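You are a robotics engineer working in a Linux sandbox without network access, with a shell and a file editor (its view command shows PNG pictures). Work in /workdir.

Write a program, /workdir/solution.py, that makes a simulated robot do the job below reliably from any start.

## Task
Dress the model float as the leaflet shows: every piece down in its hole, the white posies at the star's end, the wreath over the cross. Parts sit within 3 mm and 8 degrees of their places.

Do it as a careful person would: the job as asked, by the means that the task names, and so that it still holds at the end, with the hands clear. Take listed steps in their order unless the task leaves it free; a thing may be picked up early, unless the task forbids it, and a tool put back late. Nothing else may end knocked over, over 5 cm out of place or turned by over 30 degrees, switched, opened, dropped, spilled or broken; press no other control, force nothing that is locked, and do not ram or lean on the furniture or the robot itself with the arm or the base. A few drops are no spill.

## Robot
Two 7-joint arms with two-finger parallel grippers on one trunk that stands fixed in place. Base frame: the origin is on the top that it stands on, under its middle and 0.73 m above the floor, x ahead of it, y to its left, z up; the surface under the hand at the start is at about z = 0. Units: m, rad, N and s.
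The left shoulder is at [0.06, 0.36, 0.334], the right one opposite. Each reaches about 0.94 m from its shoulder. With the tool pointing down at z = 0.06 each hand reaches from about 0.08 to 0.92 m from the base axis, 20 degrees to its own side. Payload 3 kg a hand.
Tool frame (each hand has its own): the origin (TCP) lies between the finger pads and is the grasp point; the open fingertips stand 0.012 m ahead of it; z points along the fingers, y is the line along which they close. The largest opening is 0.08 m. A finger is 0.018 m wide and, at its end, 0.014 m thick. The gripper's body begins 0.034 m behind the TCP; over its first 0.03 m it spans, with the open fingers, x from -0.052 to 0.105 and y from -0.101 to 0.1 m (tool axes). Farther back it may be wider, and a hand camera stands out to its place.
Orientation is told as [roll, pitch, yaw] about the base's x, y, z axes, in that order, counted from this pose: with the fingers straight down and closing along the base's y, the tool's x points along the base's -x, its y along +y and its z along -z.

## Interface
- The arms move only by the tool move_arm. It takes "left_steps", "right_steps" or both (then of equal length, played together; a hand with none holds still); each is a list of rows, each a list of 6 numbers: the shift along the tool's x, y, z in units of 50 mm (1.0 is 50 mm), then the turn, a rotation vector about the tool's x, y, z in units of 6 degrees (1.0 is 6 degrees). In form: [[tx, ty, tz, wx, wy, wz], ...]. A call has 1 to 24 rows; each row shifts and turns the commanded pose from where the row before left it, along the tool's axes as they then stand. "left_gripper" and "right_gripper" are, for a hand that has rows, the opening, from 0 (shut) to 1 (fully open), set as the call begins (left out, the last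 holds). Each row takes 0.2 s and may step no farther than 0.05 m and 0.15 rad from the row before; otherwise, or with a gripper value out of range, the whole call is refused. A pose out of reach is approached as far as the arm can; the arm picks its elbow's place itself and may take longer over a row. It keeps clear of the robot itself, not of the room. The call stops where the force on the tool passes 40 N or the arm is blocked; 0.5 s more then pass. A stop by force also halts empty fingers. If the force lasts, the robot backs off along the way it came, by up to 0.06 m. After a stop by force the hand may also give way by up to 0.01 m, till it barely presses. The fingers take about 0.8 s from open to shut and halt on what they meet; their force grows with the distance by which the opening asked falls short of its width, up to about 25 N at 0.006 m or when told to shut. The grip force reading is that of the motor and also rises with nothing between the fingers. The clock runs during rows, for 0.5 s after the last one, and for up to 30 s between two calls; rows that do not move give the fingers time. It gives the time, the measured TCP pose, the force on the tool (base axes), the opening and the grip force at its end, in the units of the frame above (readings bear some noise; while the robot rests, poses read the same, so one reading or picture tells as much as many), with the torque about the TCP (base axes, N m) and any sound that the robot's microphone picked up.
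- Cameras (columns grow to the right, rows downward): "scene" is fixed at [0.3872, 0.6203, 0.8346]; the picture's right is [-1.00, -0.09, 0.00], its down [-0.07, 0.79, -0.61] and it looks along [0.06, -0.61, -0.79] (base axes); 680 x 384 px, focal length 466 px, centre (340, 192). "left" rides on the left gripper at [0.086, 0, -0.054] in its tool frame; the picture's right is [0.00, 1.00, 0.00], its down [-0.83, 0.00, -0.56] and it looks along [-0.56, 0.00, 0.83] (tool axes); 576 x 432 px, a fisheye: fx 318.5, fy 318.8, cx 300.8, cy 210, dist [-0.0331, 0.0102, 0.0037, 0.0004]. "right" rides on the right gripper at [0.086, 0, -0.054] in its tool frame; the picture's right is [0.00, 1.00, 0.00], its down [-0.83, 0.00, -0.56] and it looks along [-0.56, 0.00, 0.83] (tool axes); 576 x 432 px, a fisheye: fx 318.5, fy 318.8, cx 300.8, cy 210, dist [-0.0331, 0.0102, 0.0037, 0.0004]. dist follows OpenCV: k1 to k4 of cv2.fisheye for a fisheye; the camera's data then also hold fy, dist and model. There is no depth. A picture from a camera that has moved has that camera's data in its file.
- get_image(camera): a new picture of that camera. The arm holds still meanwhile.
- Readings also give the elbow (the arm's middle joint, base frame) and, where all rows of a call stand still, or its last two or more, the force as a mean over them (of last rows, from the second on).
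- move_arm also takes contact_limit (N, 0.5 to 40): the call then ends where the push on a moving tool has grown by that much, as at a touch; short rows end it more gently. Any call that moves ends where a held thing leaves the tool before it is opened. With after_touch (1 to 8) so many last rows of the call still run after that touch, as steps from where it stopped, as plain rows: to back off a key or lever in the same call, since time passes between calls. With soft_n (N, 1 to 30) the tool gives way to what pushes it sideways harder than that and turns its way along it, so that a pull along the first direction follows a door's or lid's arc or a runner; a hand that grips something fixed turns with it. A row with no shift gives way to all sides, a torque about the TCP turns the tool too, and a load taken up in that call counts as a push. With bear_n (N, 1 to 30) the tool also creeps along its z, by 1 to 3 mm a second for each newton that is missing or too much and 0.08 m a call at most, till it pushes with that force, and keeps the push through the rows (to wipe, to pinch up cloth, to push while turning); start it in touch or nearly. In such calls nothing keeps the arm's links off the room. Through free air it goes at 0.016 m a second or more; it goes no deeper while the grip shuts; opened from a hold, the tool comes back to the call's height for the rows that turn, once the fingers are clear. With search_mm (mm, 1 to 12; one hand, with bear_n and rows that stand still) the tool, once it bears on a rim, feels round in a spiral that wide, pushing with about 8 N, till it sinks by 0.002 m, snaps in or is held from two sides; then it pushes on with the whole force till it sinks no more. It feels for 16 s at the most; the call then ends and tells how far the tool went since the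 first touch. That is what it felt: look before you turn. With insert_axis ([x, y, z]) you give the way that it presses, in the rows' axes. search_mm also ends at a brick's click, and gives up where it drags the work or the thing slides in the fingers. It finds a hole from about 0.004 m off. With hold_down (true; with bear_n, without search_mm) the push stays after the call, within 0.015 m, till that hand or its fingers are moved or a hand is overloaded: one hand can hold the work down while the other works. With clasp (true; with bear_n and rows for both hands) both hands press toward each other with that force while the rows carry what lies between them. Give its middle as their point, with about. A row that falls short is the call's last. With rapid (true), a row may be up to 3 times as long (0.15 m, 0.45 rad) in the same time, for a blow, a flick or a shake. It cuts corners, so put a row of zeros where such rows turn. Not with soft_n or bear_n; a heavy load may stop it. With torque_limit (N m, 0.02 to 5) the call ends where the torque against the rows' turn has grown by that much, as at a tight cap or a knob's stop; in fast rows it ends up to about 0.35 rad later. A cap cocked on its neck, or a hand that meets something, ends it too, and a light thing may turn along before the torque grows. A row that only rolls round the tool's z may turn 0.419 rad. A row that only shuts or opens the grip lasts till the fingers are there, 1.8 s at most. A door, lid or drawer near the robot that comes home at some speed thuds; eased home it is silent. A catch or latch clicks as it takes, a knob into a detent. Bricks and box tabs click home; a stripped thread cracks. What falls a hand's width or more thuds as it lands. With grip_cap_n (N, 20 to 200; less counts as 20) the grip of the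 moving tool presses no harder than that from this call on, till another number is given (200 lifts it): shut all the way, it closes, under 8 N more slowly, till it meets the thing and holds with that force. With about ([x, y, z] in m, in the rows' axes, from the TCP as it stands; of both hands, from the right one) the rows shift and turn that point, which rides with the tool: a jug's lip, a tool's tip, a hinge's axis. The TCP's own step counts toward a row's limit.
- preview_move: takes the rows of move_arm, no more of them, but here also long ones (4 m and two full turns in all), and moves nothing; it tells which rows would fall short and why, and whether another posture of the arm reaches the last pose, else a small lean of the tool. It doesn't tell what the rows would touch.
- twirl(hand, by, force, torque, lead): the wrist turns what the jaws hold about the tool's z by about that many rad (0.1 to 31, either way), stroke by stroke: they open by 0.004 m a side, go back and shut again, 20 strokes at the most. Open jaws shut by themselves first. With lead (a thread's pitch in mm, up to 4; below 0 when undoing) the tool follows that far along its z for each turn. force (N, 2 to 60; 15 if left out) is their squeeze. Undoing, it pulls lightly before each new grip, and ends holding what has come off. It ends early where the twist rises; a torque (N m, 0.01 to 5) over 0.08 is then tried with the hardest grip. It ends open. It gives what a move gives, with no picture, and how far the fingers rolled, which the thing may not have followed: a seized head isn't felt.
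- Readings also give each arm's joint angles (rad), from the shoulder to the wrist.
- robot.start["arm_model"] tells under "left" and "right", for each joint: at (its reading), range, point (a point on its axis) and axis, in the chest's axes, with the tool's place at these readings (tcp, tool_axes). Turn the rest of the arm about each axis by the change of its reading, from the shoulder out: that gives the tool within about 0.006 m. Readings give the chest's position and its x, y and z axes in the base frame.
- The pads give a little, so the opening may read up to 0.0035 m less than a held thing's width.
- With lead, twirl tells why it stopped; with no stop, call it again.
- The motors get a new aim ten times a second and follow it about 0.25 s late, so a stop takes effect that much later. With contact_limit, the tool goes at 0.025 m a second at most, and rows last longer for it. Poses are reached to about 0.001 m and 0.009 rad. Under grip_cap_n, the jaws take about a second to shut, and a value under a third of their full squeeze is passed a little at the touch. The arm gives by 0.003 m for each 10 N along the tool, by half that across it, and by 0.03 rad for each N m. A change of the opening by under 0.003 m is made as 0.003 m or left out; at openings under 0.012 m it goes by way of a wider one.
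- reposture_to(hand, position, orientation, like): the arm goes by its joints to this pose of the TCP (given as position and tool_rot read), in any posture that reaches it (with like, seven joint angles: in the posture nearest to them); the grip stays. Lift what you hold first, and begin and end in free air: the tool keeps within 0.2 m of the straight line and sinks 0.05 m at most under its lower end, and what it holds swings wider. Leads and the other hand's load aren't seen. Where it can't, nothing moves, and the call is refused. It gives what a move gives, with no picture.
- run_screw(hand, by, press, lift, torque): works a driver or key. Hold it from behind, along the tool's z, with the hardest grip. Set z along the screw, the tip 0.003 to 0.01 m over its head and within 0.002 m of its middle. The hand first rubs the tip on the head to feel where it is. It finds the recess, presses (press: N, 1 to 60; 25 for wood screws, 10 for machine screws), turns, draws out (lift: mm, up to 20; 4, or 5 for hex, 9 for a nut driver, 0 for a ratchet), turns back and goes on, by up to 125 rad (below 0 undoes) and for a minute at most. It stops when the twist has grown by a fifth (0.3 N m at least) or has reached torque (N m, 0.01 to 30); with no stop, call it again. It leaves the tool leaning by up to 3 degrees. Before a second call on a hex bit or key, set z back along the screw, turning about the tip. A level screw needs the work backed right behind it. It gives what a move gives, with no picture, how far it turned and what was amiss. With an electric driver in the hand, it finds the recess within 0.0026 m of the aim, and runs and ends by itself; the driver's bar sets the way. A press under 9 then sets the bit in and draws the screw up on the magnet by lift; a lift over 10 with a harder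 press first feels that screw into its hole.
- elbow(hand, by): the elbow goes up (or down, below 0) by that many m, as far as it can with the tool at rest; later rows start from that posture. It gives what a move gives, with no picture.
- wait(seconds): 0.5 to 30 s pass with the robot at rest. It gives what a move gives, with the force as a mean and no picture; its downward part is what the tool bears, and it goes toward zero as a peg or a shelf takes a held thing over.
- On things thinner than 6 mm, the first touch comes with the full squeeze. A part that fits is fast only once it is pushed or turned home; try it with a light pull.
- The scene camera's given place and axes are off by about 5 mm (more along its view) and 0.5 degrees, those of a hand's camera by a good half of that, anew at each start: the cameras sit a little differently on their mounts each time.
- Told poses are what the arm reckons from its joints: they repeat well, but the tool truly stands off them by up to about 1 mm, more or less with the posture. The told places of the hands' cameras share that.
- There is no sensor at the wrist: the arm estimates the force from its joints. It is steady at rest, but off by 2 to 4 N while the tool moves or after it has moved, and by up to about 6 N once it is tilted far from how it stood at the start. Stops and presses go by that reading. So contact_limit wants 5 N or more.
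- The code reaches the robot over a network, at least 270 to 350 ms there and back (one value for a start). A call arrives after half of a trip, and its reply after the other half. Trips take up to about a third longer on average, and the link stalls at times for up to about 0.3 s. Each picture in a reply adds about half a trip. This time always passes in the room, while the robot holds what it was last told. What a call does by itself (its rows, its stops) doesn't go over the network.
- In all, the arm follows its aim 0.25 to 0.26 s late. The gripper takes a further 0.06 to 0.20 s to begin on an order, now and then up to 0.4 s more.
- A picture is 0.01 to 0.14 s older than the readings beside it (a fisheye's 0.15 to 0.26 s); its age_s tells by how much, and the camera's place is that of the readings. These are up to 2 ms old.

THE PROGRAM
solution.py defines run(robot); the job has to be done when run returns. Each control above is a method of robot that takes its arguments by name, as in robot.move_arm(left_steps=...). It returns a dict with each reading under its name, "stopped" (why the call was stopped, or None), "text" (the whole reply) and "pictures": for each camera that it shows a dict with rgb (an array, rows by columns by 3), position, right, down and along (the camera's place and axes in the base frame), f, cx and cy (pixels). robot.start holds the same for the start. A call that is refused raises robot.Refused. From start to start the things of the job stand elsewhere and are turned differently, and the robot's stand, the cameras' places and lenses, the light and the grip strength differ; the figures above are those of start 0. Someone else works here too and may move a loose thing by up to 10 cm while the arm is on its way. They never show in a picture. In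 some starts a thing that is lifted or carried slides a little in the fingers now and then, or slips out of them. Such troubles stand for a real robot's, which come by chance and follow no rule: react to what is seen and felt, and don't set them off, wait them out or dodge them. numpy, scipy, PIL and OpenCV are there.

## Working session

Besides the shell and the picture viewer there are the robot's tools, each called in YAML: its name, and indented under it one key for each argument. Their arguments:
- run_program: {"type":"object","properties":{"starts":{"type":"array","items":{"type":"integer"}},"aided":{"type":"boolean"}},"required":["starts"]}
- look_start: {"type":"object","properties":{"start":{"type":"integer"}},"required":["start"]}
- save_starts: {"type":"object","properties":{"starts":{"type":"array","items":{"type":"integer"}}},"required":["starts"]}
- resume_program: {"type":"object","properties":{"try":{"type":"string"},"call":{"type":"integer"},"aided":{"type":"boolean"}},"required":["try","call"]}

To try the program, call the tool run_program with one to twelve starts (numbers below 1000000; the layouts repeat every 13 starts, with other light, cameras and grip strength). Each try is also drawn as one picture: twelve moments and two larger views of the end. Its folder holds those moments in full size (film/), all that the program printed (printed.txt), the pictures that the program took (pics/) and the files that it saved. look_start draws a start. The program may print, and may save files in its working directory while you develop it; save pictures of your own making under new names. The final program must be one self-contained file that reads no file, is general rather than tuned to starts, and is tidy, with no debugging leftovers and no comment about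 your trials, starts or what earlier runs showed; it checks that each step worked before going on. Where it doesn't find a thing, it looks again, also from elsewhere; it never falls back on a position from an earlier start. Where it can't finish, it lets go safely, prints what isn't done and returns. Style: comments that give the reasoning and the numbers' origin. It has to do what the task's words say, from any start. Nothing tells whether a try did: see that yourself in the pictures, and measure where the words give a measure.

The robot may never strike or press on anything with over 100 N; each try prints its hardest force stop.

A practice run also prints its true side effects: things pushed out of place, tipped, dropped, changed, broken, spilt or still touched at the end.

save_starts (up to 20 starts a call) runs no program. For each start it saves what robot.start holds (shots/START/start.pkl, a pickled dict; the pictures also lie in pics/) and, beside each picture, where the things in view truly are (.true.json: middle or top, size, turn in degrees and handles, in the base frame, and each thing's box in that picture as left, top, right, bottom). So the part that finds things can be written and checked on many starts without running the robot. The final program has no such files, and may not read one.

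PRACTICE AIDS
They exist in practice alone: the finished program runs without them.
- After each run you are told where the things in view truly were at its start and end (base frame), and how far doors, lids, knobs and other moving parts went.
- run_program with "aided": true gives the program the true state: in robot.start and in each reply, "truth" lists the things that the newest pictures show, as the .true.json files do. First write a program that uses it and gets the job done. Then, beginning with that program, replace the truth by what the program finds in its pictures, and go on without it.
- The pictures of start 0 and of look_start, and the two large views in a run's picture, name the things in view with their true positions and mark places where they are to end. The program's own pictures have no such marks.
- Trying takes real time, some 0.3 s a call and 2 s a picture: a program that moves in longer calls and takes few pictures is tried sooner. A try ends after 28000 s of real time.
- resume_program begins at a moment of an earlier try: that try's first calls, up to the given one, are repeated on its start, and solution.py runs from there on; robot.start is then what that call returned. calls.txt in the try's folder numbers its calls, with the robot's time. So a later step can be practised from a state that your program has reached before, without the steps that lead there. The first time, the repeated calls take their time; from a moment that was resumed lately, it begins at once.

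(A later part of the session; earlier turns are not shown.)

View /workdir/runs/002_start1/pics/000_scene.png

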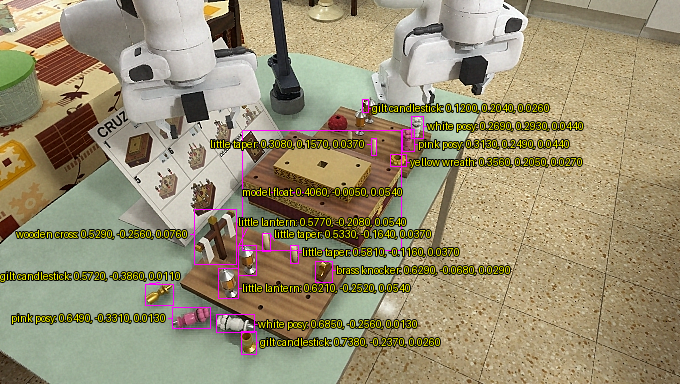

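```bash
cd /workdir; cat > show_truth.py <<'E'
import json,glob,pickle
for s in range(13):
    seen={}
    for c in ('scene','right','left'):
        for t in json.load(open(f'shots/{s}/pics/000_{c}.true.json'))['things']:
            seen[(t['name'],tuple(t['centre']))]=t
    d=pickle.load(open(f'shots/{s}/start.pkl','rb'))
    print('== start',s, 'scene cam',d['pictures']['scene']['position'],d['pictures']['scene']['f'], d['left_position'], d['right_position'], d['chest position'])
    for k in sorted(seen):
        t=seen[k]; print('  ',t['name'],t['centre'],t['size'],t['yaw'],t['tilt'], {a:b for a,b in t.items() if a not in('name','centre','size','yaw','tilt','box')})
E
python3 show_truth.py
python3 -c "
from PIL import Image
for k,ss in enumerate([range(0,6),range(6,13)]):
    im=Image.new('RGB',(1360,384*4))
    for i,s in enumerate(ss):
        im.paste(Image.open(f'shots/{s}/pics/000_scene.png'),(680*(i%2),384*(i//2)))
    im.save(f'pics/m{k}.png')
"
```

```text
== start 0 scene cam [0.3872 0.6203 0.8346] 465.5 [0.6519, 0.235, 0.3565] [0.6038, -0.2082, 0.3777] [-0.0, -0.0, 0.3339]
   brass knocker [0.629, -0.068, 0.029] [0.042, 0.018, 0.041] 135.0 0 {'foot_top_z': [0.008, 0.049]}
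   gilt candlestick [0.242, 0.188, 0.034] [0.024, 0.024, 0.052] 132.0 0 {'foot_top_z': [0.008, 0.06]}
   gilt candlestick [0.669, -0.204, 0.034] [0.024, 0.024, 0.052] 135.0 0 {'foot_top_z': [0.008, 0.06]}
   gilt candlestick [0.777, -0.211, 0.026] [0.024, 0.024, 0.052] 21.0 0 {'foot_top_z': [0.0, 0.052]}
   little lantern [0.577, -0.208, 0.054] [0.026, 0.026, 0.091] 135.0 0 {'foot_top_z': [0.008, 0.099]}
   little lantern [0.621, -0.252, 0.054] [0.026, 0.026, 0.091] 135.0 0 {'foot_top_z': [0.008, 0.099]}
   little taper [0.283, 0.142, 0.037] [0.012, 0.012, 0.061] 132.0 0 {'foot_top_z': [0.006, 0.067]}
   little taper [0.533, -0.164, 0.037] [0.012, 0.012, 0.061] 135.0 0 {'foot_top_z': [0.006, 0.067]}
   little taper [0.581, -0.116, 0.037] [0.012, 0.012, 0.061] 135.0 0 {'foot_top_z': [0.006, 0.067]}
   model float [0.446, -0.024, 0.054] [0.21, 0.3, 0.108] 136.0 0 {'foot_top_z': [0.0, 0.108]}
   pink posy [0.292, 0.233, 0.044] [0.03, 0.03, 0.072] 132.0 0 {'foot_top_z': [0.008, 0.08]}
   pink posy [0.661, -0.347, 0.013] [0.03, 0.03, 0.072] 97.0 85 {'foot_top_z': [-0.009, 0.034]}
   white posy [0.25, 0.279, 0.044] [0.03, 0.03, 0.072] 132.0 0 {'foot_top_z': [0.008, 0.08]}
   white posy [0.717, -0.156, 0.044] [0.03, 0.03, 0.072] 135.0 0 {'foot_top_z': [0.008, 0.08]}
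   wooden cross [0.529, -0.256, 0.076] [0.108, 0.014, 0.14] 135.0 0 {'foot_top_z': [0.006, 0.146]}
   yellow wreath [0.334, 0.187, 0.027] [0.04, 0.04, 0.014] 132.0 0 {'foot_top_z': [0.02, 0.034]}
== start 1 scene cam [ 1.1575 -0.1969  0.7883] 460.2 [0.5664, 0.1903, 0.3567] [0.5087, -0.2327, 0.3375] [0.0001, -0.0001, 0.334]
   brass knocker [0.629, -0.068, 0.029] [0.042, 0.018, 0.041] 135.0 0 {'foot_top_z': [0.008, 0.049]}
   gilt candlestick [0.12, 0.204, 0.026] [0.024, 0.024, 0.052] 58.0 0 {'foot_top_z': [0.0, 0.052]}
   gilt candlestick [0.572, -0.386, 0.011] [0.024, 0.024, 0.052] 26.0 95 {'foot_top_z': [-0.007, 0.029]}
   gilt candlestick [0.738, -0.237, 0.026] [0.024, 0.024, 0.052] -144.0 0 {'foot_top_z': [0.0, 0.052]}
   little lantern [0.577, -0.208, 0.054] [0.026, 0.026, 0.091] 135.0 0 {'foot_top_z': [0.008, 0.099]}
   little lantern [0.621, -0.252, 0.054] [0.026, 0.026, 0.091] 135.0 0 {'foot_top_z': [0.008, 0.099]}
   little taper [0.308, 0.157, 0.037] [0.012, 0.012, 0.061] 135.0 0 {'foot_top_z': [0.006, 0.067]}
   little taper [0.533, -0.164, 0.037] [0.012, 0.012, 0.061] 135.0 0 {'foot_top_z': [0.006, 0.067]}
   little taper [0.581, -0.116, 0.037] [0.012, 0.012, 0.061] 135.0 0 {'foot_top_z': [0.006, 0.067]}
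   model float [0.406, -0.005, 0.054] [0.21, 0.3, 0.108] 134.0 0 {'foot_top_z': [0.0, 0.108]}
   pink posy [0.313, 0.249, 0.044] [0.03, 0.03, 0.072] 135.0 0 {'foot_top_z': [0.008, 0.08]}
   pink posy [0.649, -0.331, 0.013] [0.03, 0.03, 0.072] -177.0 85 {'foot_top_z': [-0.009, 0.034]}
   white posy [0.269, 0.293, 0.044] [0.03, 0.03, 0.072] 135.0 0 {'foot_top_z': [0.008, 0.08]}
   white posy [0.685, -0.256, 0.013] [0.03, 0.03, 0.072] -24.0 85 {'foot_top_z': [-0.009, 0.034]}
   wooden cross [0.529, -0.256, 0.076] [0.108, 0.014, 0.14] 135.0 0 {'foot_top_z': [0.006, 0.146]}
   yellow wreath [0.356, 0.205, 0.027] [0.04, 0.04, 0.014] 135.0 0 {'foot_top_z': [0.02, 0.034]}
== start 2 scene cam [ 0.7983 -0.0195  1.0625] 344.9 [0.604, 0.2722, 0.3267] [0.5703, -0.2678, 0.3692] [0.0001, -0.0001, 0.334]
   brass knocker [0.69, -0.004, 0.009] [0.042, 0.018, 0.041] -42.0 97 {'foot_top_z': [-0.003, 0.02]}
   gilt candlestick [0.254, 0.189, 0.034] [0.024, 0.024, 0.052] 133.0 0 {'foot_top_z': [0.008, 0.06]}
   gilt candlestick [0.736, -0.223, 0.026] [0.024, 0.024, 0.052] -63.0 0 {'foot_top_z': [0.0, 0.052]}
   gilt candlestick [0.765, -0.188, 0.026] [0.024, 0.024, 0.052] -125.0 0 {'foot_top_z': [0.0, 0.052]}
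   little lantern [0.577, -0.208, 0.054] [0.026, 0.026, 0.091] 135.0 0 {'foot_top_z': [0.008, 0.099]}
   little lantern [0.621, -0.252, 0.054] [0.026, 0.026, 0.091] 135.0 0 {'foot_top_z': [0.008, 0.099]}
   little taper [0.296, 0.143, 0.037] [0.012, 0.012, 0.061] 133.0 0 {'foot_top_z': [0.006, 0.067]}
   little taper [0.533, -0.164, 0.037] [0.012, 0.012, 0.061] 135.0 0 {'foot_top_z': [0.006, 0.067]}
   little taper [0.581, -0.116, 0.037] [0.012, 0.012, 0.061] 135.0 0 {'foot_top_z': [0.006, 0.067]}
   model float [0.399, -0.036, 0.054] [0.21, 0.3, 0.108] 150.0 0 {'foot_top_z': [0.0, 0.108]}
   pink posy [0.304, 0.235, 0.044] [0.03, 0.03, 0.072] 133.0 0 {'foot_top_z': [0.008, 0.08]}
   pink posy [0.657, -0.346, 0.013] [0.03, 0.03, 0.072] -99.0 85 {'foot_top_z': [-0.009, 0.034]}
   white posy [0.261, 0.28, 0.044] [0.03, 0.03, 0.072] 133.0 0 {'foot_top_z': [0.008, 0.08]}
   white posy [0.684, -0.294, 0.013] [0.03, 0.03, 0.072] 168.0 85 {'foot_top_z': [-0.009, 0.034]}
   wooden cross [0.529, -0.256, 0.076] [0.108, 0.014, 0.14] 135.0 0 {'foot_top_z': [0.006, 0.146]}
   yellow wreath [0.346, 0.19, 0.027] [0.04, 0.04, 0.014] 133.0 0 {'foot_top_z': [0.02, 0.034]}
== start 3 scene cam [0.1043 0.6562 0.6505] 418.0 [0.5908, 0.3275, 0.2903] [0.5866, -0.2474, 0.2927] [-0.0, 0.0002, 0.3339]
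   brass knocker [0.752, -0.068, 0.009] [0.042, 0.018, 0.041] -51.0 97 {'foot_top_z': [-0.003, 0.02]}
   gilt candlestick [0.264, 0.201, 0.034] [0.024, 0.024, 0.052] 135.0 0 {'foot_top_z': [0.008, 0.06]}
   gilt candlestick [0.625, -0.16, 0.034] [0.024, 0.024, 0.052] 135.0 0 {'foot_top_z': [0.008, 0.06]}
   gilt candlestick [0.703, -0.275, 0.026] [0.024, 0.024, 0.052] -49.0 0 {'foot_top_z': [0.0, 0.052]}
   little lantern [0.577, -0.208, 0.054] [0.026, 0.026, 0.091] 135.0 0 {'foot_top_z': [0.008, 0.099]}
   little lantern [0.621, -0.252, 0.054] [0.026, 0.026, 0.091] 135.0 0 {'foot_top_z': [0.008, 0.099]}
   little taper [0.308, 0.157, 0.037] [0.012, 0.012, 0.061] 135.0 0 {'foot_top_z': [0.006, 0.067]}
   little taper [0.533, -0.164, 0.037] [0.012, 0.012, 0.061] 135.0 0 {'foot_top_z': [0.006, 0.067]}
   little taper [0.581, -0.116, 0.037] [0.012, 0.012, 0.061] 135.0 0 {'foot_top_z': [0.006, 0.067]}
   model float [0.451, 0.031, 0.054] [0.21, 0.3, 0.108] -60.0 0 {'foot_top_z': [0.0, 0.108]}
   pink posy [0.313, 0.249, 0.044] [0.03, 0.03, 0.072] 135.0 0 {'foot_top_z': [0.008, 0.08]}
   pink posy [0.744, -0.237, 0.013] [0.03, 0.03, 0.072] 153.0 85 {'foot_top_z': [-0.009, 0.034]}
   white posy [0.269, 0.293, 0.044] [0.03, 0.03, 0.072] 135.0 0 {'foot_top_z': [0.008, 0.08]}
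   white posy [0.64, -0.332, 0.013] [0.03, 0.03, 0.072] 169.0 85 {'foot_top_z': [-0.009, 0.034]}
   wooden cross [0.529, -0.256, 0.076] [0.108, 0.014, 0.14] 135.0 0 {'foot_top_z': [0.006, 0.146]}
   yellow wreath [0.356, 0.205, 0.027] [0.04, 0.04, 0.014] 135.0 0 {'foot_top_z': [0.02, 0.034]}
== start 4 scene cam [ 1.2017 -0.1678  1.2272] 527.5 [0.6041, 0.2844, 0.3624] [0.6127, -0.2276, 0.3779] [-0.0003, -0.0001, 0.3339]
   brass knocker [0.629, -0.068, 0.029] [0.042, 0.018, 0.041] 135.0 0 {'foot_top_z': [0.008, 0.049]}
   gilt candlestick [0.181, 0.261, 0.026] [0.024, 0.024, 0.052] -58.0 0 {'foot_top_z': [0.0, 0.052]}
   gilt candlestick [0.718, -0.261, 0.026] [0.024, 0.024, 0.052] -135.0 0 {'foot_top_z': [0.0, 0.052]}
   gilt candlestick [0.765, -0.197, 0.026] [0.024, 0.024, 0.052] 179.0 0 {'foot_top_z': [0.0, 0.052]}
   little lantern [0.456, -0.161, 0.041] [0.026, 0.026, 0.091] -101.0 30 {'foot_top_z': [-0.008, 0.089]}
   little lantern [0.621, -0.252, 0.054] [0.026, 0.026, 0.091] 135.0 0 {'foot_top_z': [0.008, 0.099]}
   little taper [0.308, 0.126, 0.037] [0.012, 0.012, 0.061] 136.0 0 {'foot_top_z': [0.006, 0.067]}
   little taper [0.533, -0.164, 0.037] [0.012, 0.012, 0.061] 135.0 0 {'foot_top_z': [0.006, 0.067]}
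   little taper [0.581, -0.116, 0.037] [0.012, 0.012, 0.061] 135.0 0 {'foot_top_z': [0.006, 0.067]}
   model float [0.434, 0.013, 0.054] [0.21, 0.3, 0.108] 140.0 0 {'foot_top_z': [0.0, 0.108]}
   pink posy [0.31, 0.218, 0.044] [0.03, 0.03, 0.072] 136.0 0 {'foot_top_z': [0.008, 0.08]}
   pink posy [0.601, -0.369, 0.013] [0.03, 0.03, 0.072] 38.0 85 {'foot_top_z': [-0.009, 0.034]}
   white posy [0.26, 0.387, 0.013] [0.03, 0.03, 0.072] 139.0 85 {'foot_top_z': [-0.011, 0.037]}
   white posy [0.663, -0.297, 0.013] [0.03, 0.03, 0.072] -63.0 85 {'foot_top_z': [-0.009, 0.034]}
   wooden cross [0.529, -0.256, 0.076] [0.108, 0.014, 0.14] 135.0 0 {'foot_top_z': [0.006, 0.146]}
   yellow wreath [0.355, 0.175, 0.027] [0.04, 0.04, 0.014] 136.0 0 {'foot_top_z': [0.02, 0.034]}
== start 5 scene cam [1.201  0.0153 0.7253] 416.1 [0.6458, 0.2337, 0.3651] [0.6219, -0.2, 0.3554] [0.0002, 0.0002, 0.334]
   brass knocker [0.548, -0.065, 0.009] [0.042, 0.018, 0.041] -148.0 97 {'foot_top_z': [-0.003, 0.02]}
   gilt candlestick [0.262, 0.195, 0.034] [0.024, 0.024, 0.052] 136.0 0 {'foot_top_z': [0.008, 0.06]}
   gilt candlestick [0.579, -0.38, 0.026] [0.024, 0.024, 0.052] -125.0 0 {'foot_top_z': [0.0, 0.052]}
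   gilt candlestick [0.669, -0.204, 0.034] [0.024, 0.024, 0.052] 135.0 0 {'foot_top_z': [0.008, 0.06]}
   little lantern [0.577, -0.208, 0.054] [0.026, 0.026, 0.091] 135.0 0 {'foot_top_z': [0.008, 0.099]}
   little lantern [0.621, -0.252, 0.054] [0.026, 0.026, 0.091] 135.0 0 {'foot_top_z': [0.008, 0.099]}
   little taper [0.307, 0.152, 0.037] [0.012, 0.012, 0.061] 136.0 0 {'foot_top_z': [0.006, 0.067]}
   little taper [0.533, -0.164, 0.037] [0.012, 0.012, 0.061] 135.0 0 {'foot_top_z': [0.006, 0.067]}
   little taper [0.581, -0.116, 0.037] [0.012, 0.012, 0.061] 135.0 0 {'foot_top_z': [0.006, 0.067]}
   model float [0.384, -0.036, 0.054] [0.21, 0.3, 0.108] 130.0 0 {'foot_top_z': [0.0, 0.108]}
   pink posy [0.309, 0.244, 0.044] [0.03, 0.03, 0.072] 136.0 0 {'foot_top_z': [0.008, 0.08]}
   pink posy [0.787, -0.203, 0.013] [0.03, 0.03, 0.072] -69.0 85 {'foot_top_z': [-0.009, 0.034]}
   white posy [0.265, 0.287, 0.044] [0.03, 0.03, 0.072] 136.0 0 {'foot_top_z': [0.008, 0.08]}
   white posy [0.658, -0.312, 0.013] [0.03, 0.03, 0.072] 96.0 85 {'foot_top_z': [-0.009, 0.034]}
   wooden cross [0.529, -0.256, 0.076] [0.108, 0.014, 0.14] 135.0 0 {'foot_top_z': [0.006, 0.146]}
   yellow wreath [0.354, 0.201, 0.027] [0.04, 0.04, 0.014] 136.0 0 {'foot_top_z': [0.02, 0.034]}
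== start 6 scene cam [0.2836 0.6875 0.7527] 461.1 [0.5737, 0.3163, 0.3696] [0.605, -0.1681, 0.3325] [-0.0001, -0.0, 0.3342]
   brass knocker [0.575, -0.025, 0.009] [0.042, 0.018, 0.041] 28.0 97 {'foot_top_z': [-0.003, 0.02]}
   gilt candlestick [0.261, 0.204, 0.034] [0.024, 0.024, 0.052] 137.0 0 {'foot_top_z': [0.008, 0.06]}
   gilt candlestick [0.625, -0.16, 0.034] [0.024, 0.024, 0.052] 135.0 0 {'foot_top_z': [0.008, 0.06]}
   gilt candlestick [0.647, -0.329, 0.026] [0.024, 0.024, 0.052] 178.0 0 {'foot_top_z': [0.0, 0.052]}
   little lantern [0.577, -0.208, 0.054] [0.026, 0.026, 0.091] 135.0 0 {'foot_top_z': [0.008, 0.099]}
   little lantern [0.621, -0.252, 0.054] [0.026, 0.026, 0.091] 135.0 0 {'foot_top_z': [0.008, 0.099]}
   little taper [0.307, 0.162, 0.037] [0.012, 0.012, 0.061] 137.0 0 {'foot_top_z': [0.006, 0.067]}
   little taper [0.533, -0.164, 0.037] [0.012, 0.012, 0.061] 135.0 0 {'foot_top_z': [0.006, 0.067]}
   little taper [0.581, -0.116, 0.037] [0.012, 0.012, 0.061] 135.0 0 {'foot_top_z': [0.006, 0.067]}
   model float [0.429, 0.018, 0.054] [0.21, 0.3, 0.108] 138.0 0 {'foot_top_z': [0.0, 0.108]}
   pink posy [0.364, 0.316, 0.013] [0.03, 0.03, 0.072] -36.0 85 {'foot_top_z': [-0.012, 0.037]}
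   pink posy [0.704, -0.24, 0.013] [0.03, 0.03, 0.072] -17.0 85 {'foot_top_z': [-0.009, 0.034]}
   white posy [0.3, 0.072, 0.027] [0.03, 0.03, 0.072] 147.0 47 {'foot_top_z': [-0.01, 0.064]}
   white posy [0.717, -0.156, 0.044] [0.03, 0.03, 0.072] 135.0 0 {'foot_top_z': [0.008, 0.08]}
   wooden cross [0.529, -0.256, 0.076] [0.108, 0.014, 0.14] 135.0 0 {'foot_top_z': [0.006, 0.146]}
   yellow wreath [0.353, 0.212, 0.027] [0.04, 0.04, 0.014] 137.0 0 {'foot_top_z': [0.02, 0.034]}
== start 7 scene cam [1.2337 0.039  0.6928] 500.5 [0.5906, 0.308, 0.2966] [0.5986, -0.181, 0.3463] [0.0001, 0.0001, 0.3339]
   brass knocker [0.62, -0.082, 0.029] [0.042, 0.018, 0.041] 138.0 0 {'foot_top_z': [0.008, 0.049]}
   gilt candlestick [0.264, 0.201, 0.034] [0.024, 0.024, 0.052] 135.0 0 {'foot_top_z': [0.008, 0.06]}
   gilt candlestick [0.67, -0.313, 0.026] [0.024, 0.024, 0.052] -131.0 0 {'foot_top_z': [0.0, 0.052]}
   gilt candlestick [0.696, -0.248, 0.026] [0.024, 0.024, 0.052] 165.0 0 {'foot_top_z': [0.0, 0.052]}
   little lantern [0.575, -0.224, 0.054] [0.026, 0.026, 0.091] 138.0 0 {'foot_top_z': [0.008, 0.099]}
   little lantern [0.621, -0.266, 0.054] [0.026, 0.026, 0.091] 138.0 0 {'foot_top_z': [0.008, 0.099]}
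   little taper [0.308, 0.157, 0.037] [0.012, 0.012, 0.061] 135.0 0 {'foot_top_z': [0.006, 0.067]}
   little taper [0.529, -0.183, 0.037] [0.012, 0.012, 0.061] 138.0 0 {'foot_top_z': [0.006, 0.067]}
   little taper [0.574, -0.132, 0.037] [0.012, 0.012, 0.061] 138.0 0 {'foot_top_z': [0.006, 0.067]}
   model float [0.42, 0.043, 0.054] [0.21, 0.3, 0.108] 132.0 0 {'foot_top_z': [0.0, 0.108]}
   pink posy [0.313, 0.249, 0.044] [0.03, 0.03, 0.072] 135.0 0 {'foot_top_z': [0.008, 0.08]}
   pink posy [0.666, -0.123, 0.044] [0.03, 0.03, 0.072] 138.0 0 {'foot_top_z': [0.008, 0.08]}
   white posy [0.269, 0.293, 0.044] [0.03, 0.03, 0.072] 135.0 0 {'foot_top_z': [0.008, 0.08]}
   white posy [0.732, -0.217, 0.013] [0.03, 0.03, 0.072] 134.0 85 {'foot_top_z': [-0.009, 0.034]}
   wooden cross [0.53, -0.275, 0.076] [0.108, 0.014, 0.14] 138.0 0 {'foot_top_z': [0.006, 0.146]}
   yellow wreath [0.356, 0.205, 0.027] [0.04, 0.04, 0.014] 135.0 0 {'foot_top_z': [0.02, 0.034]}
== start 8 scene cam [ 1.1808 -0.0443  0.8609] 481.5 [0.4642, 0.275, 0.3635] [0.6232, -0.2196, 0.3525] [-0.0, 0.0, 0.334]
   brass knocker [0.556, -0.053, 0.009] [0.042, 0.018, 0.041] 40.0 97 {'foot_top_z': [-0.003, 0.02]}
   gilt candlestick [0.264, 0.201, 0.034] [0.024, 0.024, 0.052] 135.0 0 {'foot_top_z': [0.008, 0.06]}
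   gilt candlestick [0.684, -0.257, 0.026] [0.024, 0.024, 0.052] 163.0 0 {'foot_top_z': [0.0, 0.052]}
   gilt candlestick [0.73, -0.236, 0.026] [0.024, 0.024, 0.052] 95.0 0 {'foot_top_z': [0.0, 0.052]}
   little lantern [0.577, -0.208, 0.054] [0.026, 0.026, 0.091] 135.0 0 {'foot_top_z': [0.008, 0.099]}
   little lantern [0.621, -0.252, 0.054] [0.026, 0.026, 0.091] 135.0 0 {'foot_top_z': [0.008, 0.099]}
   little taper [0.308, 0.157, 0.037] [0.012, 0.012, 0.061] 135.0 0 {'foot_top_z': [0.006, 0.067]}
   little taper [0.533, -0.164, 0.037] [0.012, 0.012, 0.061] 135.0 0 {'foot_top_z': [0.006, 0.067]}
   little taper [0.581, -0.116, 0.037] [0.012, 0.012, 0.061] 135.0 0 {'foot_top_z': [0.006, 0.067]}
   model float [0.422, -0.003, 0.054] [0.21, 0.3, 0.108] -50.0 0 {'foot_top_z': [0.0, 0.108]}
   pink posy [0.313, 0.249, 0.044] [0.03, 0.03, 0.072] 135.0 0 {'foot_top_z': [0.008, 0.08]}
   pink posy [0.654, -0.295, 0.019] [0.03, 0.03, 0.072] 52.0 103 {'foot_top_z': [-0.005, 0.042]}
   white posy [0.269, 0.293, 0.044] [0.03, 0.03, 0.072] 135.0 0 {'foot_top_z': [0.008, 0.08]}
   white posy [0.75, -0.22, 0.013] [0.03, 0.03, 0.072] 54.0 85 {'foot_top_z': [-0.009, 0.034]}
   wooden cross [0.529, -0.256, 0.076] [0.108, 0.014, 0.14] 135.0 0 {'foot_top_z': [0.006, 0.146]}
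   yellow wreath [0.356, 0.205, 0.027] [0.04, 0.04, 0.014] 135.0 0 {'foot_top_z': [0.02, 0.034]}
== start 9 scene cam [1.236  0.1372 0.6856] 527.5 [0.6014, 0.323, 0.3685] [0.6203, -0.2674, 0.3869] [-0.0, 0.0002, 0.3341]
   brass knocker [0.629, -0.068, 0.029] [0.042, 0.018, 0.041] 135.0 0 {'foot_top_z': [0.008, 0.049]}
   gilt candlestick [0.264, 0.201, 0.034] [0.024, 0.024, 0.052] 135.0 0 {'foot_top_z': [0.008, 0.06]}
   gilt candlestick [0.654, -0.305, 0.026] [0.024, 0.024, 0.052] -41.0 0 {'foot_top_z': [0.0, 0.052]}
   gilt candlestick [0.73, -0.252, 0.011] [0.024, 0.024, 0.052] 48.0 93 {'foot_top_z': [-0.007, 0.029]}
   little lantern [0.577, -0.208, 0.054] [0.026, 0.026, 0.091] 135.0 0 {'foot_top_z': [0.008, 0.099]}
   little lantern [0.621, -0.252, 0.054] [0.026, 0.026, 0.091] 135.0 0 {'foot_top_z': [0.008, 0.099]}
   little taper [0.308, 0.157, 0.037] [0.012, 0.012, 0.061] 135.0 0 {'foot_top_z': [0.006, 0.067]}
   little taper [0.533, -0.164, 0.037] [0.012, 0.012, 0.061] 135.0 0 {'foot_top_z': [0.006, 0.067]}
   little taper [0.581, -0.116, 0.037] [0.012, 0.012, 0.061] 135.0 0 {'foot_top_z': [0.006, 0.067]}
   model float [0.417, -0.004, 0.054] [0.21, 0.3, 0.108] -28.0 0 {'foot_top_z': [0.0, 0.108]}
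   pink posy [0.313, 0.249, 0.044] [0.03, 0.03, 0.072] 135.0 0 {'foot_top_z': [0.008, 0.08]}
   pink posy [0.673, -0.112, 0.044] [0.03, 0.03, 0.072] 135.0 0 {'foot_top_z': [0.008, 0.08]}
   white posy [0.269, 0.293, 0.044] [0.03, 0.03, 0.072] 135.0 0 {'foot_top_z': [0.008, 0.08]}
   white posy [0.717, -0.156, 0.044] [0.03, 0.03, 0.072] 135.0 0 {'foot_top_z': [0.008, 0.08]}
   wooden cross [0.529, -0.256, 0.076] [0.108, 0.014, 0.14] 135.0 0 {'foot_top_z': [0.006, 0.146]}
   yellow wreath [0.356, 0.205, 0.027] [0.04, 0.04, 0.014] 135.0 0 {'foot_top_z': [0.02, 0.034]}
== start 10 scene cam [ 1.1226 -0.4735  0.6282] 428.9 [0.486, 0.2092, 0.3191] [0.6443, -0.2046, 0.3628] [-0.0001, -0.0001, 0.3341]
   brass knocker [0.754, -0.06, 0.009] [0.042, 0.018, 0.041] -61.0 97 {'foot_top_z': [-0.003, 0.02]}
   gilt candlestick [0.264, 0.201, 0.034] [0.024, 0.024, 0.052] 135.0 0 {'foot_top_z': [0.008, 0.06]}
   gilt candlestick [0.558, -0.388, 0.026] [0.024, 0.024, 0.052] 104.0 0 {'foot_top_z': [0.0, 0.052]}
   gilt candlestick [0.758, -0.201, 0.026] [0.024, 0.024, 0.052] -106.0 0 {'foot_top_z': [0.0, 0.052]}
   little lantern [0.462, -0.164, 0.047] [0.026, 0.026, 0.091] -122.0 24 {'foot_top_z': [-0.001, 0.096]}
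   little lantern [0.621, -0.252, 0.054] [0.026, 0.026, 0.091] 135.0 0 {'foot_top_z': [0.008, 0.099]}
   little taper [0.308, 0.157, 0.037] [0.012, 0.012, 0.061] 135.0 0 {'foot_top_z': [0.006, 0.067]}
   little taper [0.533, -0.164, 0.037] [0.012, 0.012, 0.061] 135.0 0 {'foot_top_z': [0.006, 0.067]}
   little taper [0.581, -0.116, 0.037] [0.012, 0.012, 0.061] 135.0 0 {'foot_top_z': [0.006, 0.067]}
   model float [0.433, 0.01, 0.054] [0.21, 0.3, 0.108] 143.0 0 {'foot_top_z': [0.0, 0.108]}
   pink posy [0.313, 0.249, 0.044] [0.03, 0.03, 0.072] 135.0 0 {'foot_top_z': [0.008, 0.08]}
   pink posy [0.677, -0.269, 0.013] [0.03, 0.03, 0.072] 130.0 85 {'foot_top_z': [-0.009, 0.034]}
   white posy [0.269, 0.293, 0.044] [0.03, 0.03, 0.072] 135.0 0 {'foot_top_z': [0.008, 0.08]}
   white posy [0.793, -0.169, 0.013] [0.03, 0.03, 0.072] 142.0 85 {'foot_top_z': [-0.009, 0.034]}
   wooden cross [0.529, -0.256, 0.076] [0.108, 0.014, 0.14] 135.0 0 {'foot_top_z': [0.006, 0.146]}
   yellow wreath [0.356, 0.205, 0.027] [0.04, 0.04, 0.014] 135.0 0 {'foot_top_z': [0.02, 0.034]}
== start 11 scene cam [ 1.3261 -0.18    1.1188] 527.5 [0.6104, 0.3381, 0.3056] [0.5772, -0.2234, 0.2962] [0.0001, -0.0, 0.334]
   brass knocker [0.709, -0.036, 0.009] [0.042, 0.018, 0.041] 112.0 97 {'foot_top_z': [-0.003, 0.02]}
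   gilt candlestick [0.255, 0.173, 0.034] [0.024, 0.024, 0.052] 134.0 0 {'foot_top_z': [0.008, 0.06]}
   gilt candlestick [0.609, -0.355, 0.026] [0.024, 0.024, 0.052] -13.0 0 {'foot_top_z': [0.0, 0.052]}
   gilt candlestick [0.65, -0.311, 0.026] [0.024, 0.024, 0.052] 138.0 0 {'foot_top_z': [0.0, 0.052]}
   little lantern [0.576, -0.205, 0.054] [0.026, 0.026, 0.091] 136.0 0 {'foot_top_z': [0.008, 0.099]}
   little lantern [0.621, -0.247, 0.054] [0.026, 0.026, 0.091] 136.0 0 {'foot_top_z': [0.008, 0.099]}
   little taper [0.298, 0.129, 0.037] [0.012, 0.012, 0.061] 134.0 0 {'foot_top_z': [0.006, 0.067]}
   little taper [0.531, -0.162, 0.037] [0.012, 0.012, 0.061] 136.0 0 {'foot_top_z': [0.006, 0.067]}
   little taper [0.578, -0.113, 0.037] [0.012, 0.012, 0.061] 136.0 0 {'foot_top_z': [0.006, 0.067]}
   model float [0.413, -0.017, 0.054] [0.21, 0.3, 0.108] 124.0 0 {'foot_top_z': [0.0, 0.108]}
   pink posy [0.341, 0.324, 0.013] [0.03, 0.03, 0.072] -11.0 85 {'foot_top_z': [-0.012, 0.037]}
   pink posy [0.67, -0.106, 0.044] [0.03, 0.03, 0.072] 136.0 0 {'foot_top_z': [0.008, 0.08]}
   white posy [0.26, 0.265, 0.044] [0.03, 0.03, 0.072] 134.0 0 {'foot_top_z': [0.008, 0.08]}
   white posy [0.715, -0.149, 0.044] [0.03, 0.03, 0.072] 136.0 0 {'foot_top_z': [0.008, 0.08]}
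   wooden cross [0.529, -0.254, 0.076] [0.108, 0.014, 0.14] 136.0 0 {'foot_top_z': [0.006, 0.146]}
   yellow wreath [0.347, 0.176, 0.027] [0.04, 0.04, 0.014] 134.0 0 {'foot_top_z': [0.02, 0.034]}
== start 12 scene cam [ 1.3739 -0.0764  1.1449] 527.5 [0.5332, 0.3079, 0.3867] [0.4976, -0.2119, 0.3253] [-0.0001, 0.0002, 0.3339]
   brass knocker [0.743, -0.083, 0.009] [0.042, 0.018, 0.041] 6.0 97 {'foot_top_z': [-0.003, 0.02]}
   gilt candlestick [0.057, 0.185, 0.011] [0.024, 0.024, 0.052] -149.0 93 {'foot_top_z': [-0.005, 0.027]}
   gilt candlestick [0.669, -0.211, 0.034] [0.024, 0.024, 0.052] 133.0 0 {'foot_top_z': [0.008, 0.06]}
   gilt candlestick [0.732, -0.248, 0.026] [0.024, 0.024, 0.052] 132.0 0 {'foot_top_z': [0.0, 0.052]}
   little lantern [0.577, -0.212, 0.054] [0.026, 0.026, 0.091] 133.0 0 {'foot_top_z': [0.008, 0.099]}
   little lantern [0.619, -0.257, 0.054] [0.026, 0.026, 0.091] 133.0 0 {'foot_top_z': [0.008, 0.099]}
   little taper [0.308, 0.157, 0.037] [0.012, 0.012, 0.061] 135.0 0 {'foot_top_z': [0.006, 0.067]}
   little taper [0.535, -0.166, 0.037] [0.012, 0.012, 0.061] 133.0 0 {'foot_top_z': [0.006, 0.067]}
   little taper [0.585, -0.12, 0.037] [0.012, 0.012, 0.061] 133.0 0 {'foot_top_z': [0.006, 0.067]}
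   model float [0.455, 0.01, 0.054] [0.21, 0.3, 0.108] -41.0 0 {'foot_top_z': [0.0, 0.108]}
   pink posy [0.313, 0.249, 0.044] [0.03, 0.03, 0.072] 135.0 0 {'foot_top_z': [0.008, 0.08]}
   pink posy [0.651, -0.383, 0.013] [0.03, 0.03, 0.072] 110.0 85 {'foot_top_z': [-0.009, 0.034]}
   white posy [0.351, 0.313, 0.013] [0.03, 0.03, 0.072] -79.0 85 {'foot_top_z': [-0.009, 0.034]}
   white posy [0.66, -0.297, 0.013] [0.03, 0.03, 0.072] 84.0 85 {'foot_top_z': [-0.009, 0.034]}
   wooden cross [0.527, -0.258, 0.076] [0.108, 0.014, 0.14] 133.0 0 {'foot_top_z': [0.006, 0.146]}
   yellow wreath [0.356, 0.205, 0.027] [0.04, 0.04, 0.014] 135.0 0 {'foot_top_z': [0.02, 0.034]}
```

View /workdir/pics/m0.png

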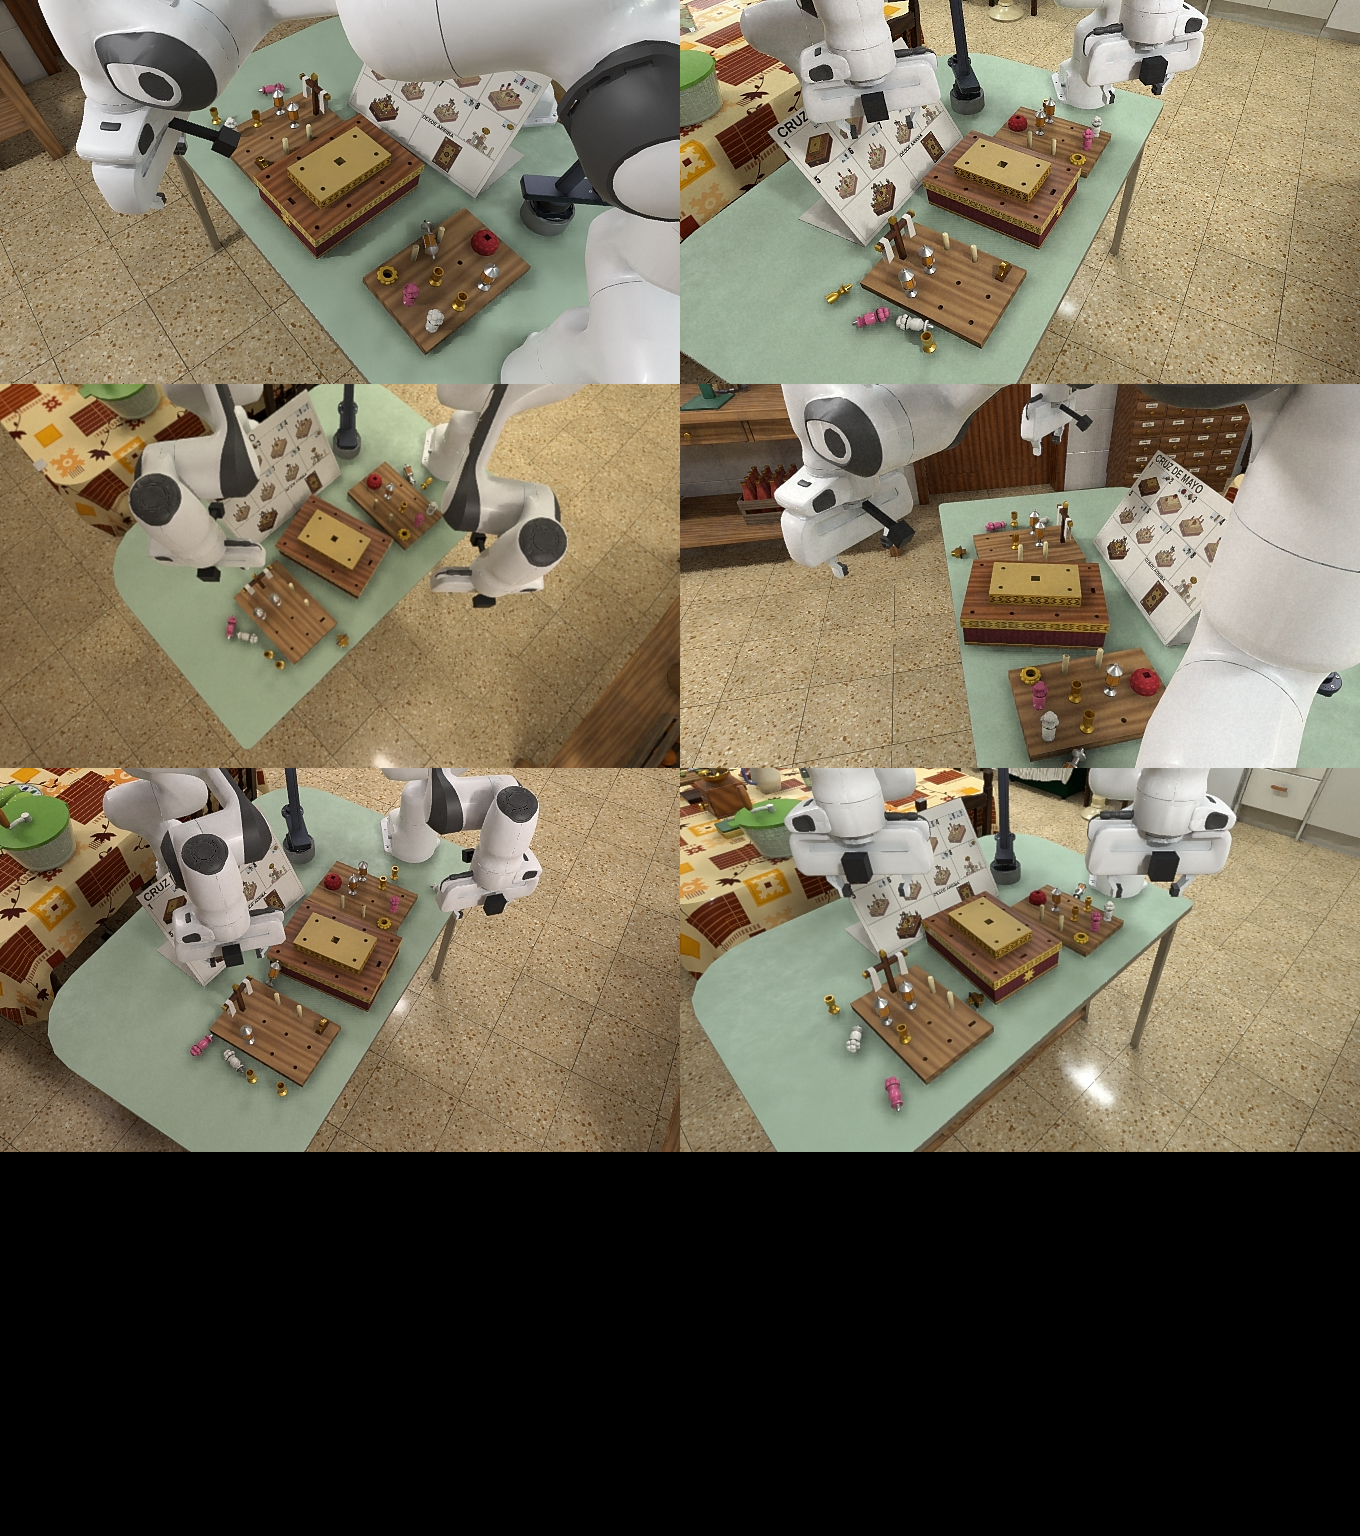

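View /workdir/pics/m1.png

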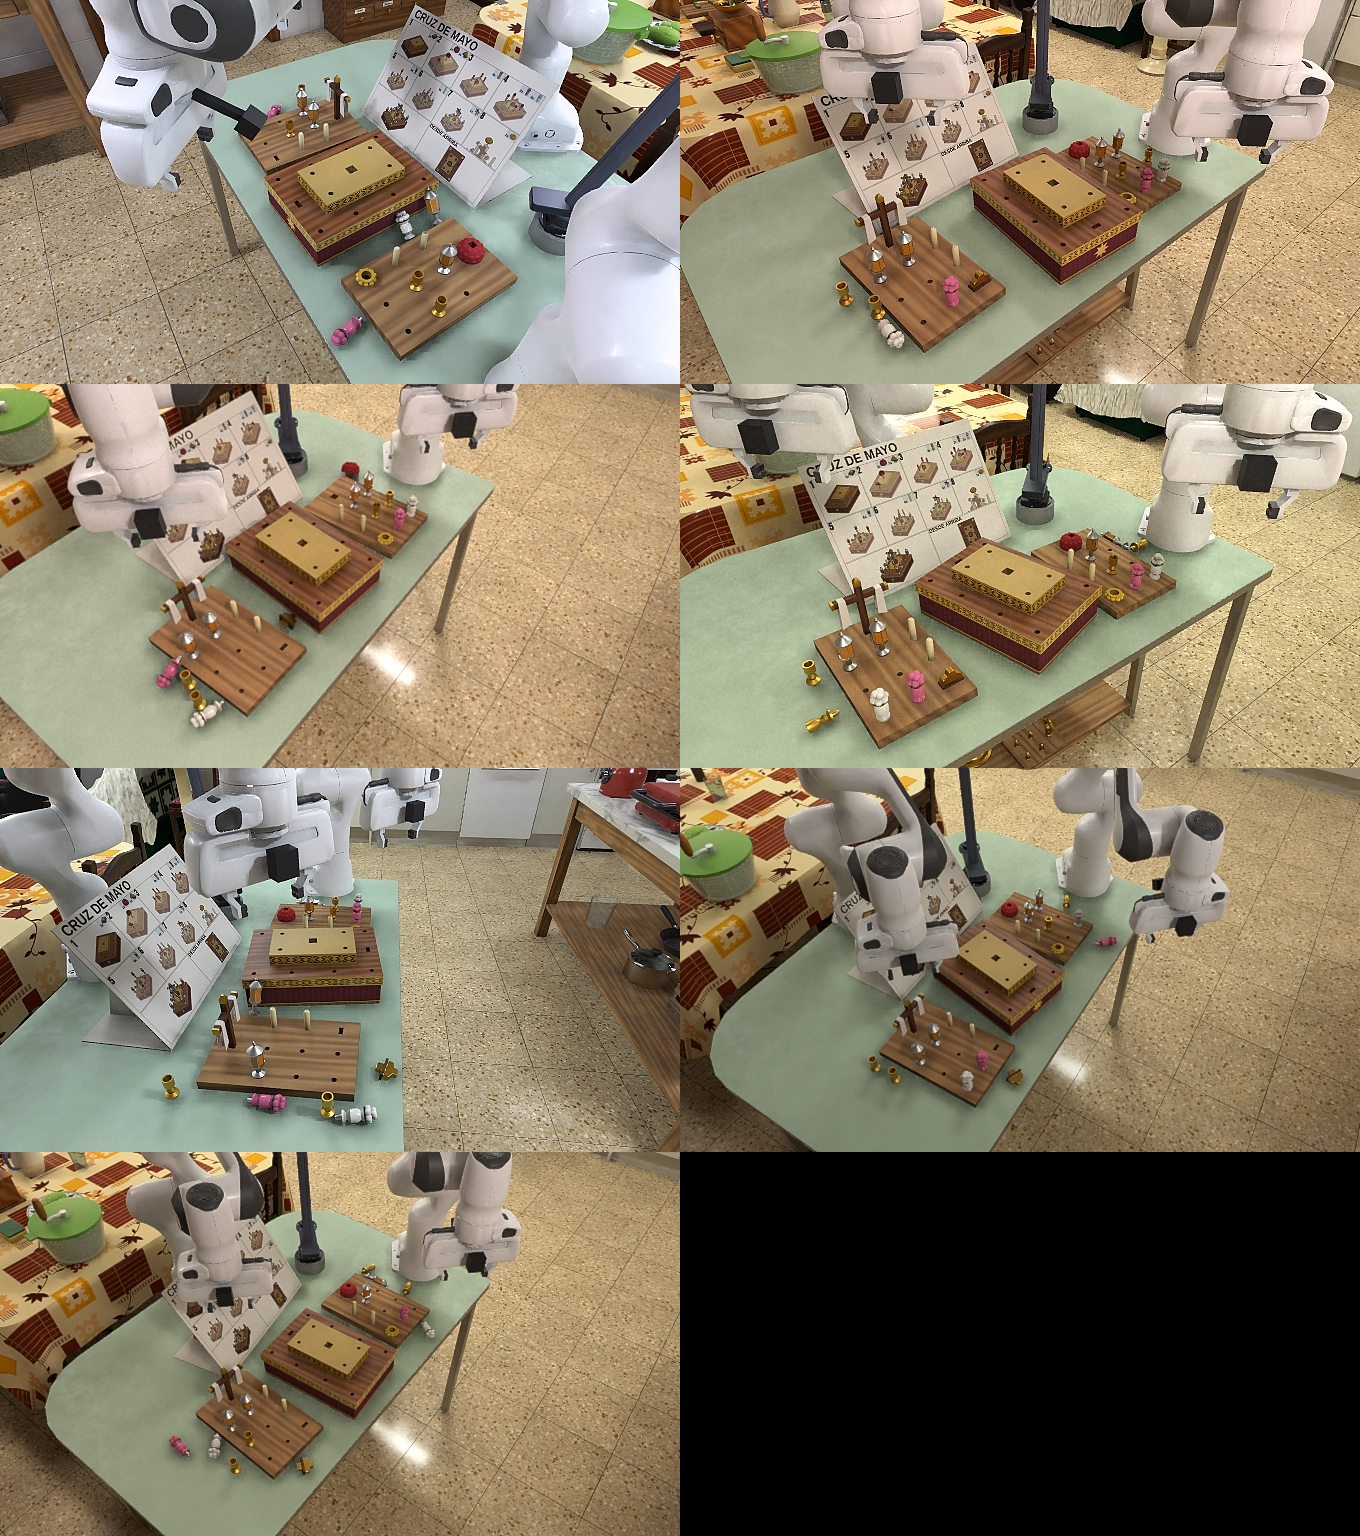

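```bash
cd /workdir; python3 -c "
from PIL import Image
im=Image.open('shots/9/pics/000_scene.png').crop((100,10,520,384)).resize((1260,1122),Image.LANCZOS); im.save('pics/a.png')
import json,numpy as np
def ray(s,u,v):
    c=json.load(open(f'shots/{s}/pics/000_scene.json'))
    d=np.array(c['along'])+np.array(c['right'])*(u-c['cx'])/c['f']+np.array(c['down'])*(v-c['cy'])/c['f']
    return np.array(c['position']),d/np.linalg.norm(d)
def pl(s,u,v,z=0):
    o,d=ray(s,u,v); return (o+d*(z-o[2])/d[2]).round(3)
def tri(*a):
    A=0;b=0
    for s,u,v in a:
        o,d=ray(s,u,v);M=np.eye(3)-np.outer(d,d);A=A+M;b=b+M@o
    return np.linalg.solve(A,b).round(3)
print('bl',pl(9,168,213),pl(10,170,278),pl(1,189,245),pl(6,366,112))
print('br',pl(6,474,207),pl(0,475,197),pl(9,331,148))
print('tr',tri((9,289,37),(6,560,79),(10,171,79)))
print('tl',tri((6,414,5),(10,52,171),(1,89,133)))
print('table corner',pl(9,593,186),pl(7,585,170), pl(2,248,364), pl(2,540,80), pl(0,180,137))
print('pole',pl(9,354,135),pl(7,360,128))
"
```

```text
bl [ 0.403 -0.343  0.   ] [ 0.444 -0.35   0.   ] [ 0.463 -0.329  0.   ] [ 0.464 -0.331  0.   ]
br [ 0.162 -0.045  0.   ] [ 0.144 -0.033 -0.   ] [ 0.089 -0.039  0.   ]
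tr [ 0.066 -0.142  0.268]
tl [ 0.373 -0.45   0.258]
table corner [0.178 0.578 0.   ] [0.185 0.549 0.   ] [ 1.001 -0.274  0.   ] [0.071 0.674 0.   ] [ 0.86  -0.154  0.   ]
pole [0.014 0.011 0.   ] [ 0.027 -0.007  0.   ]
```

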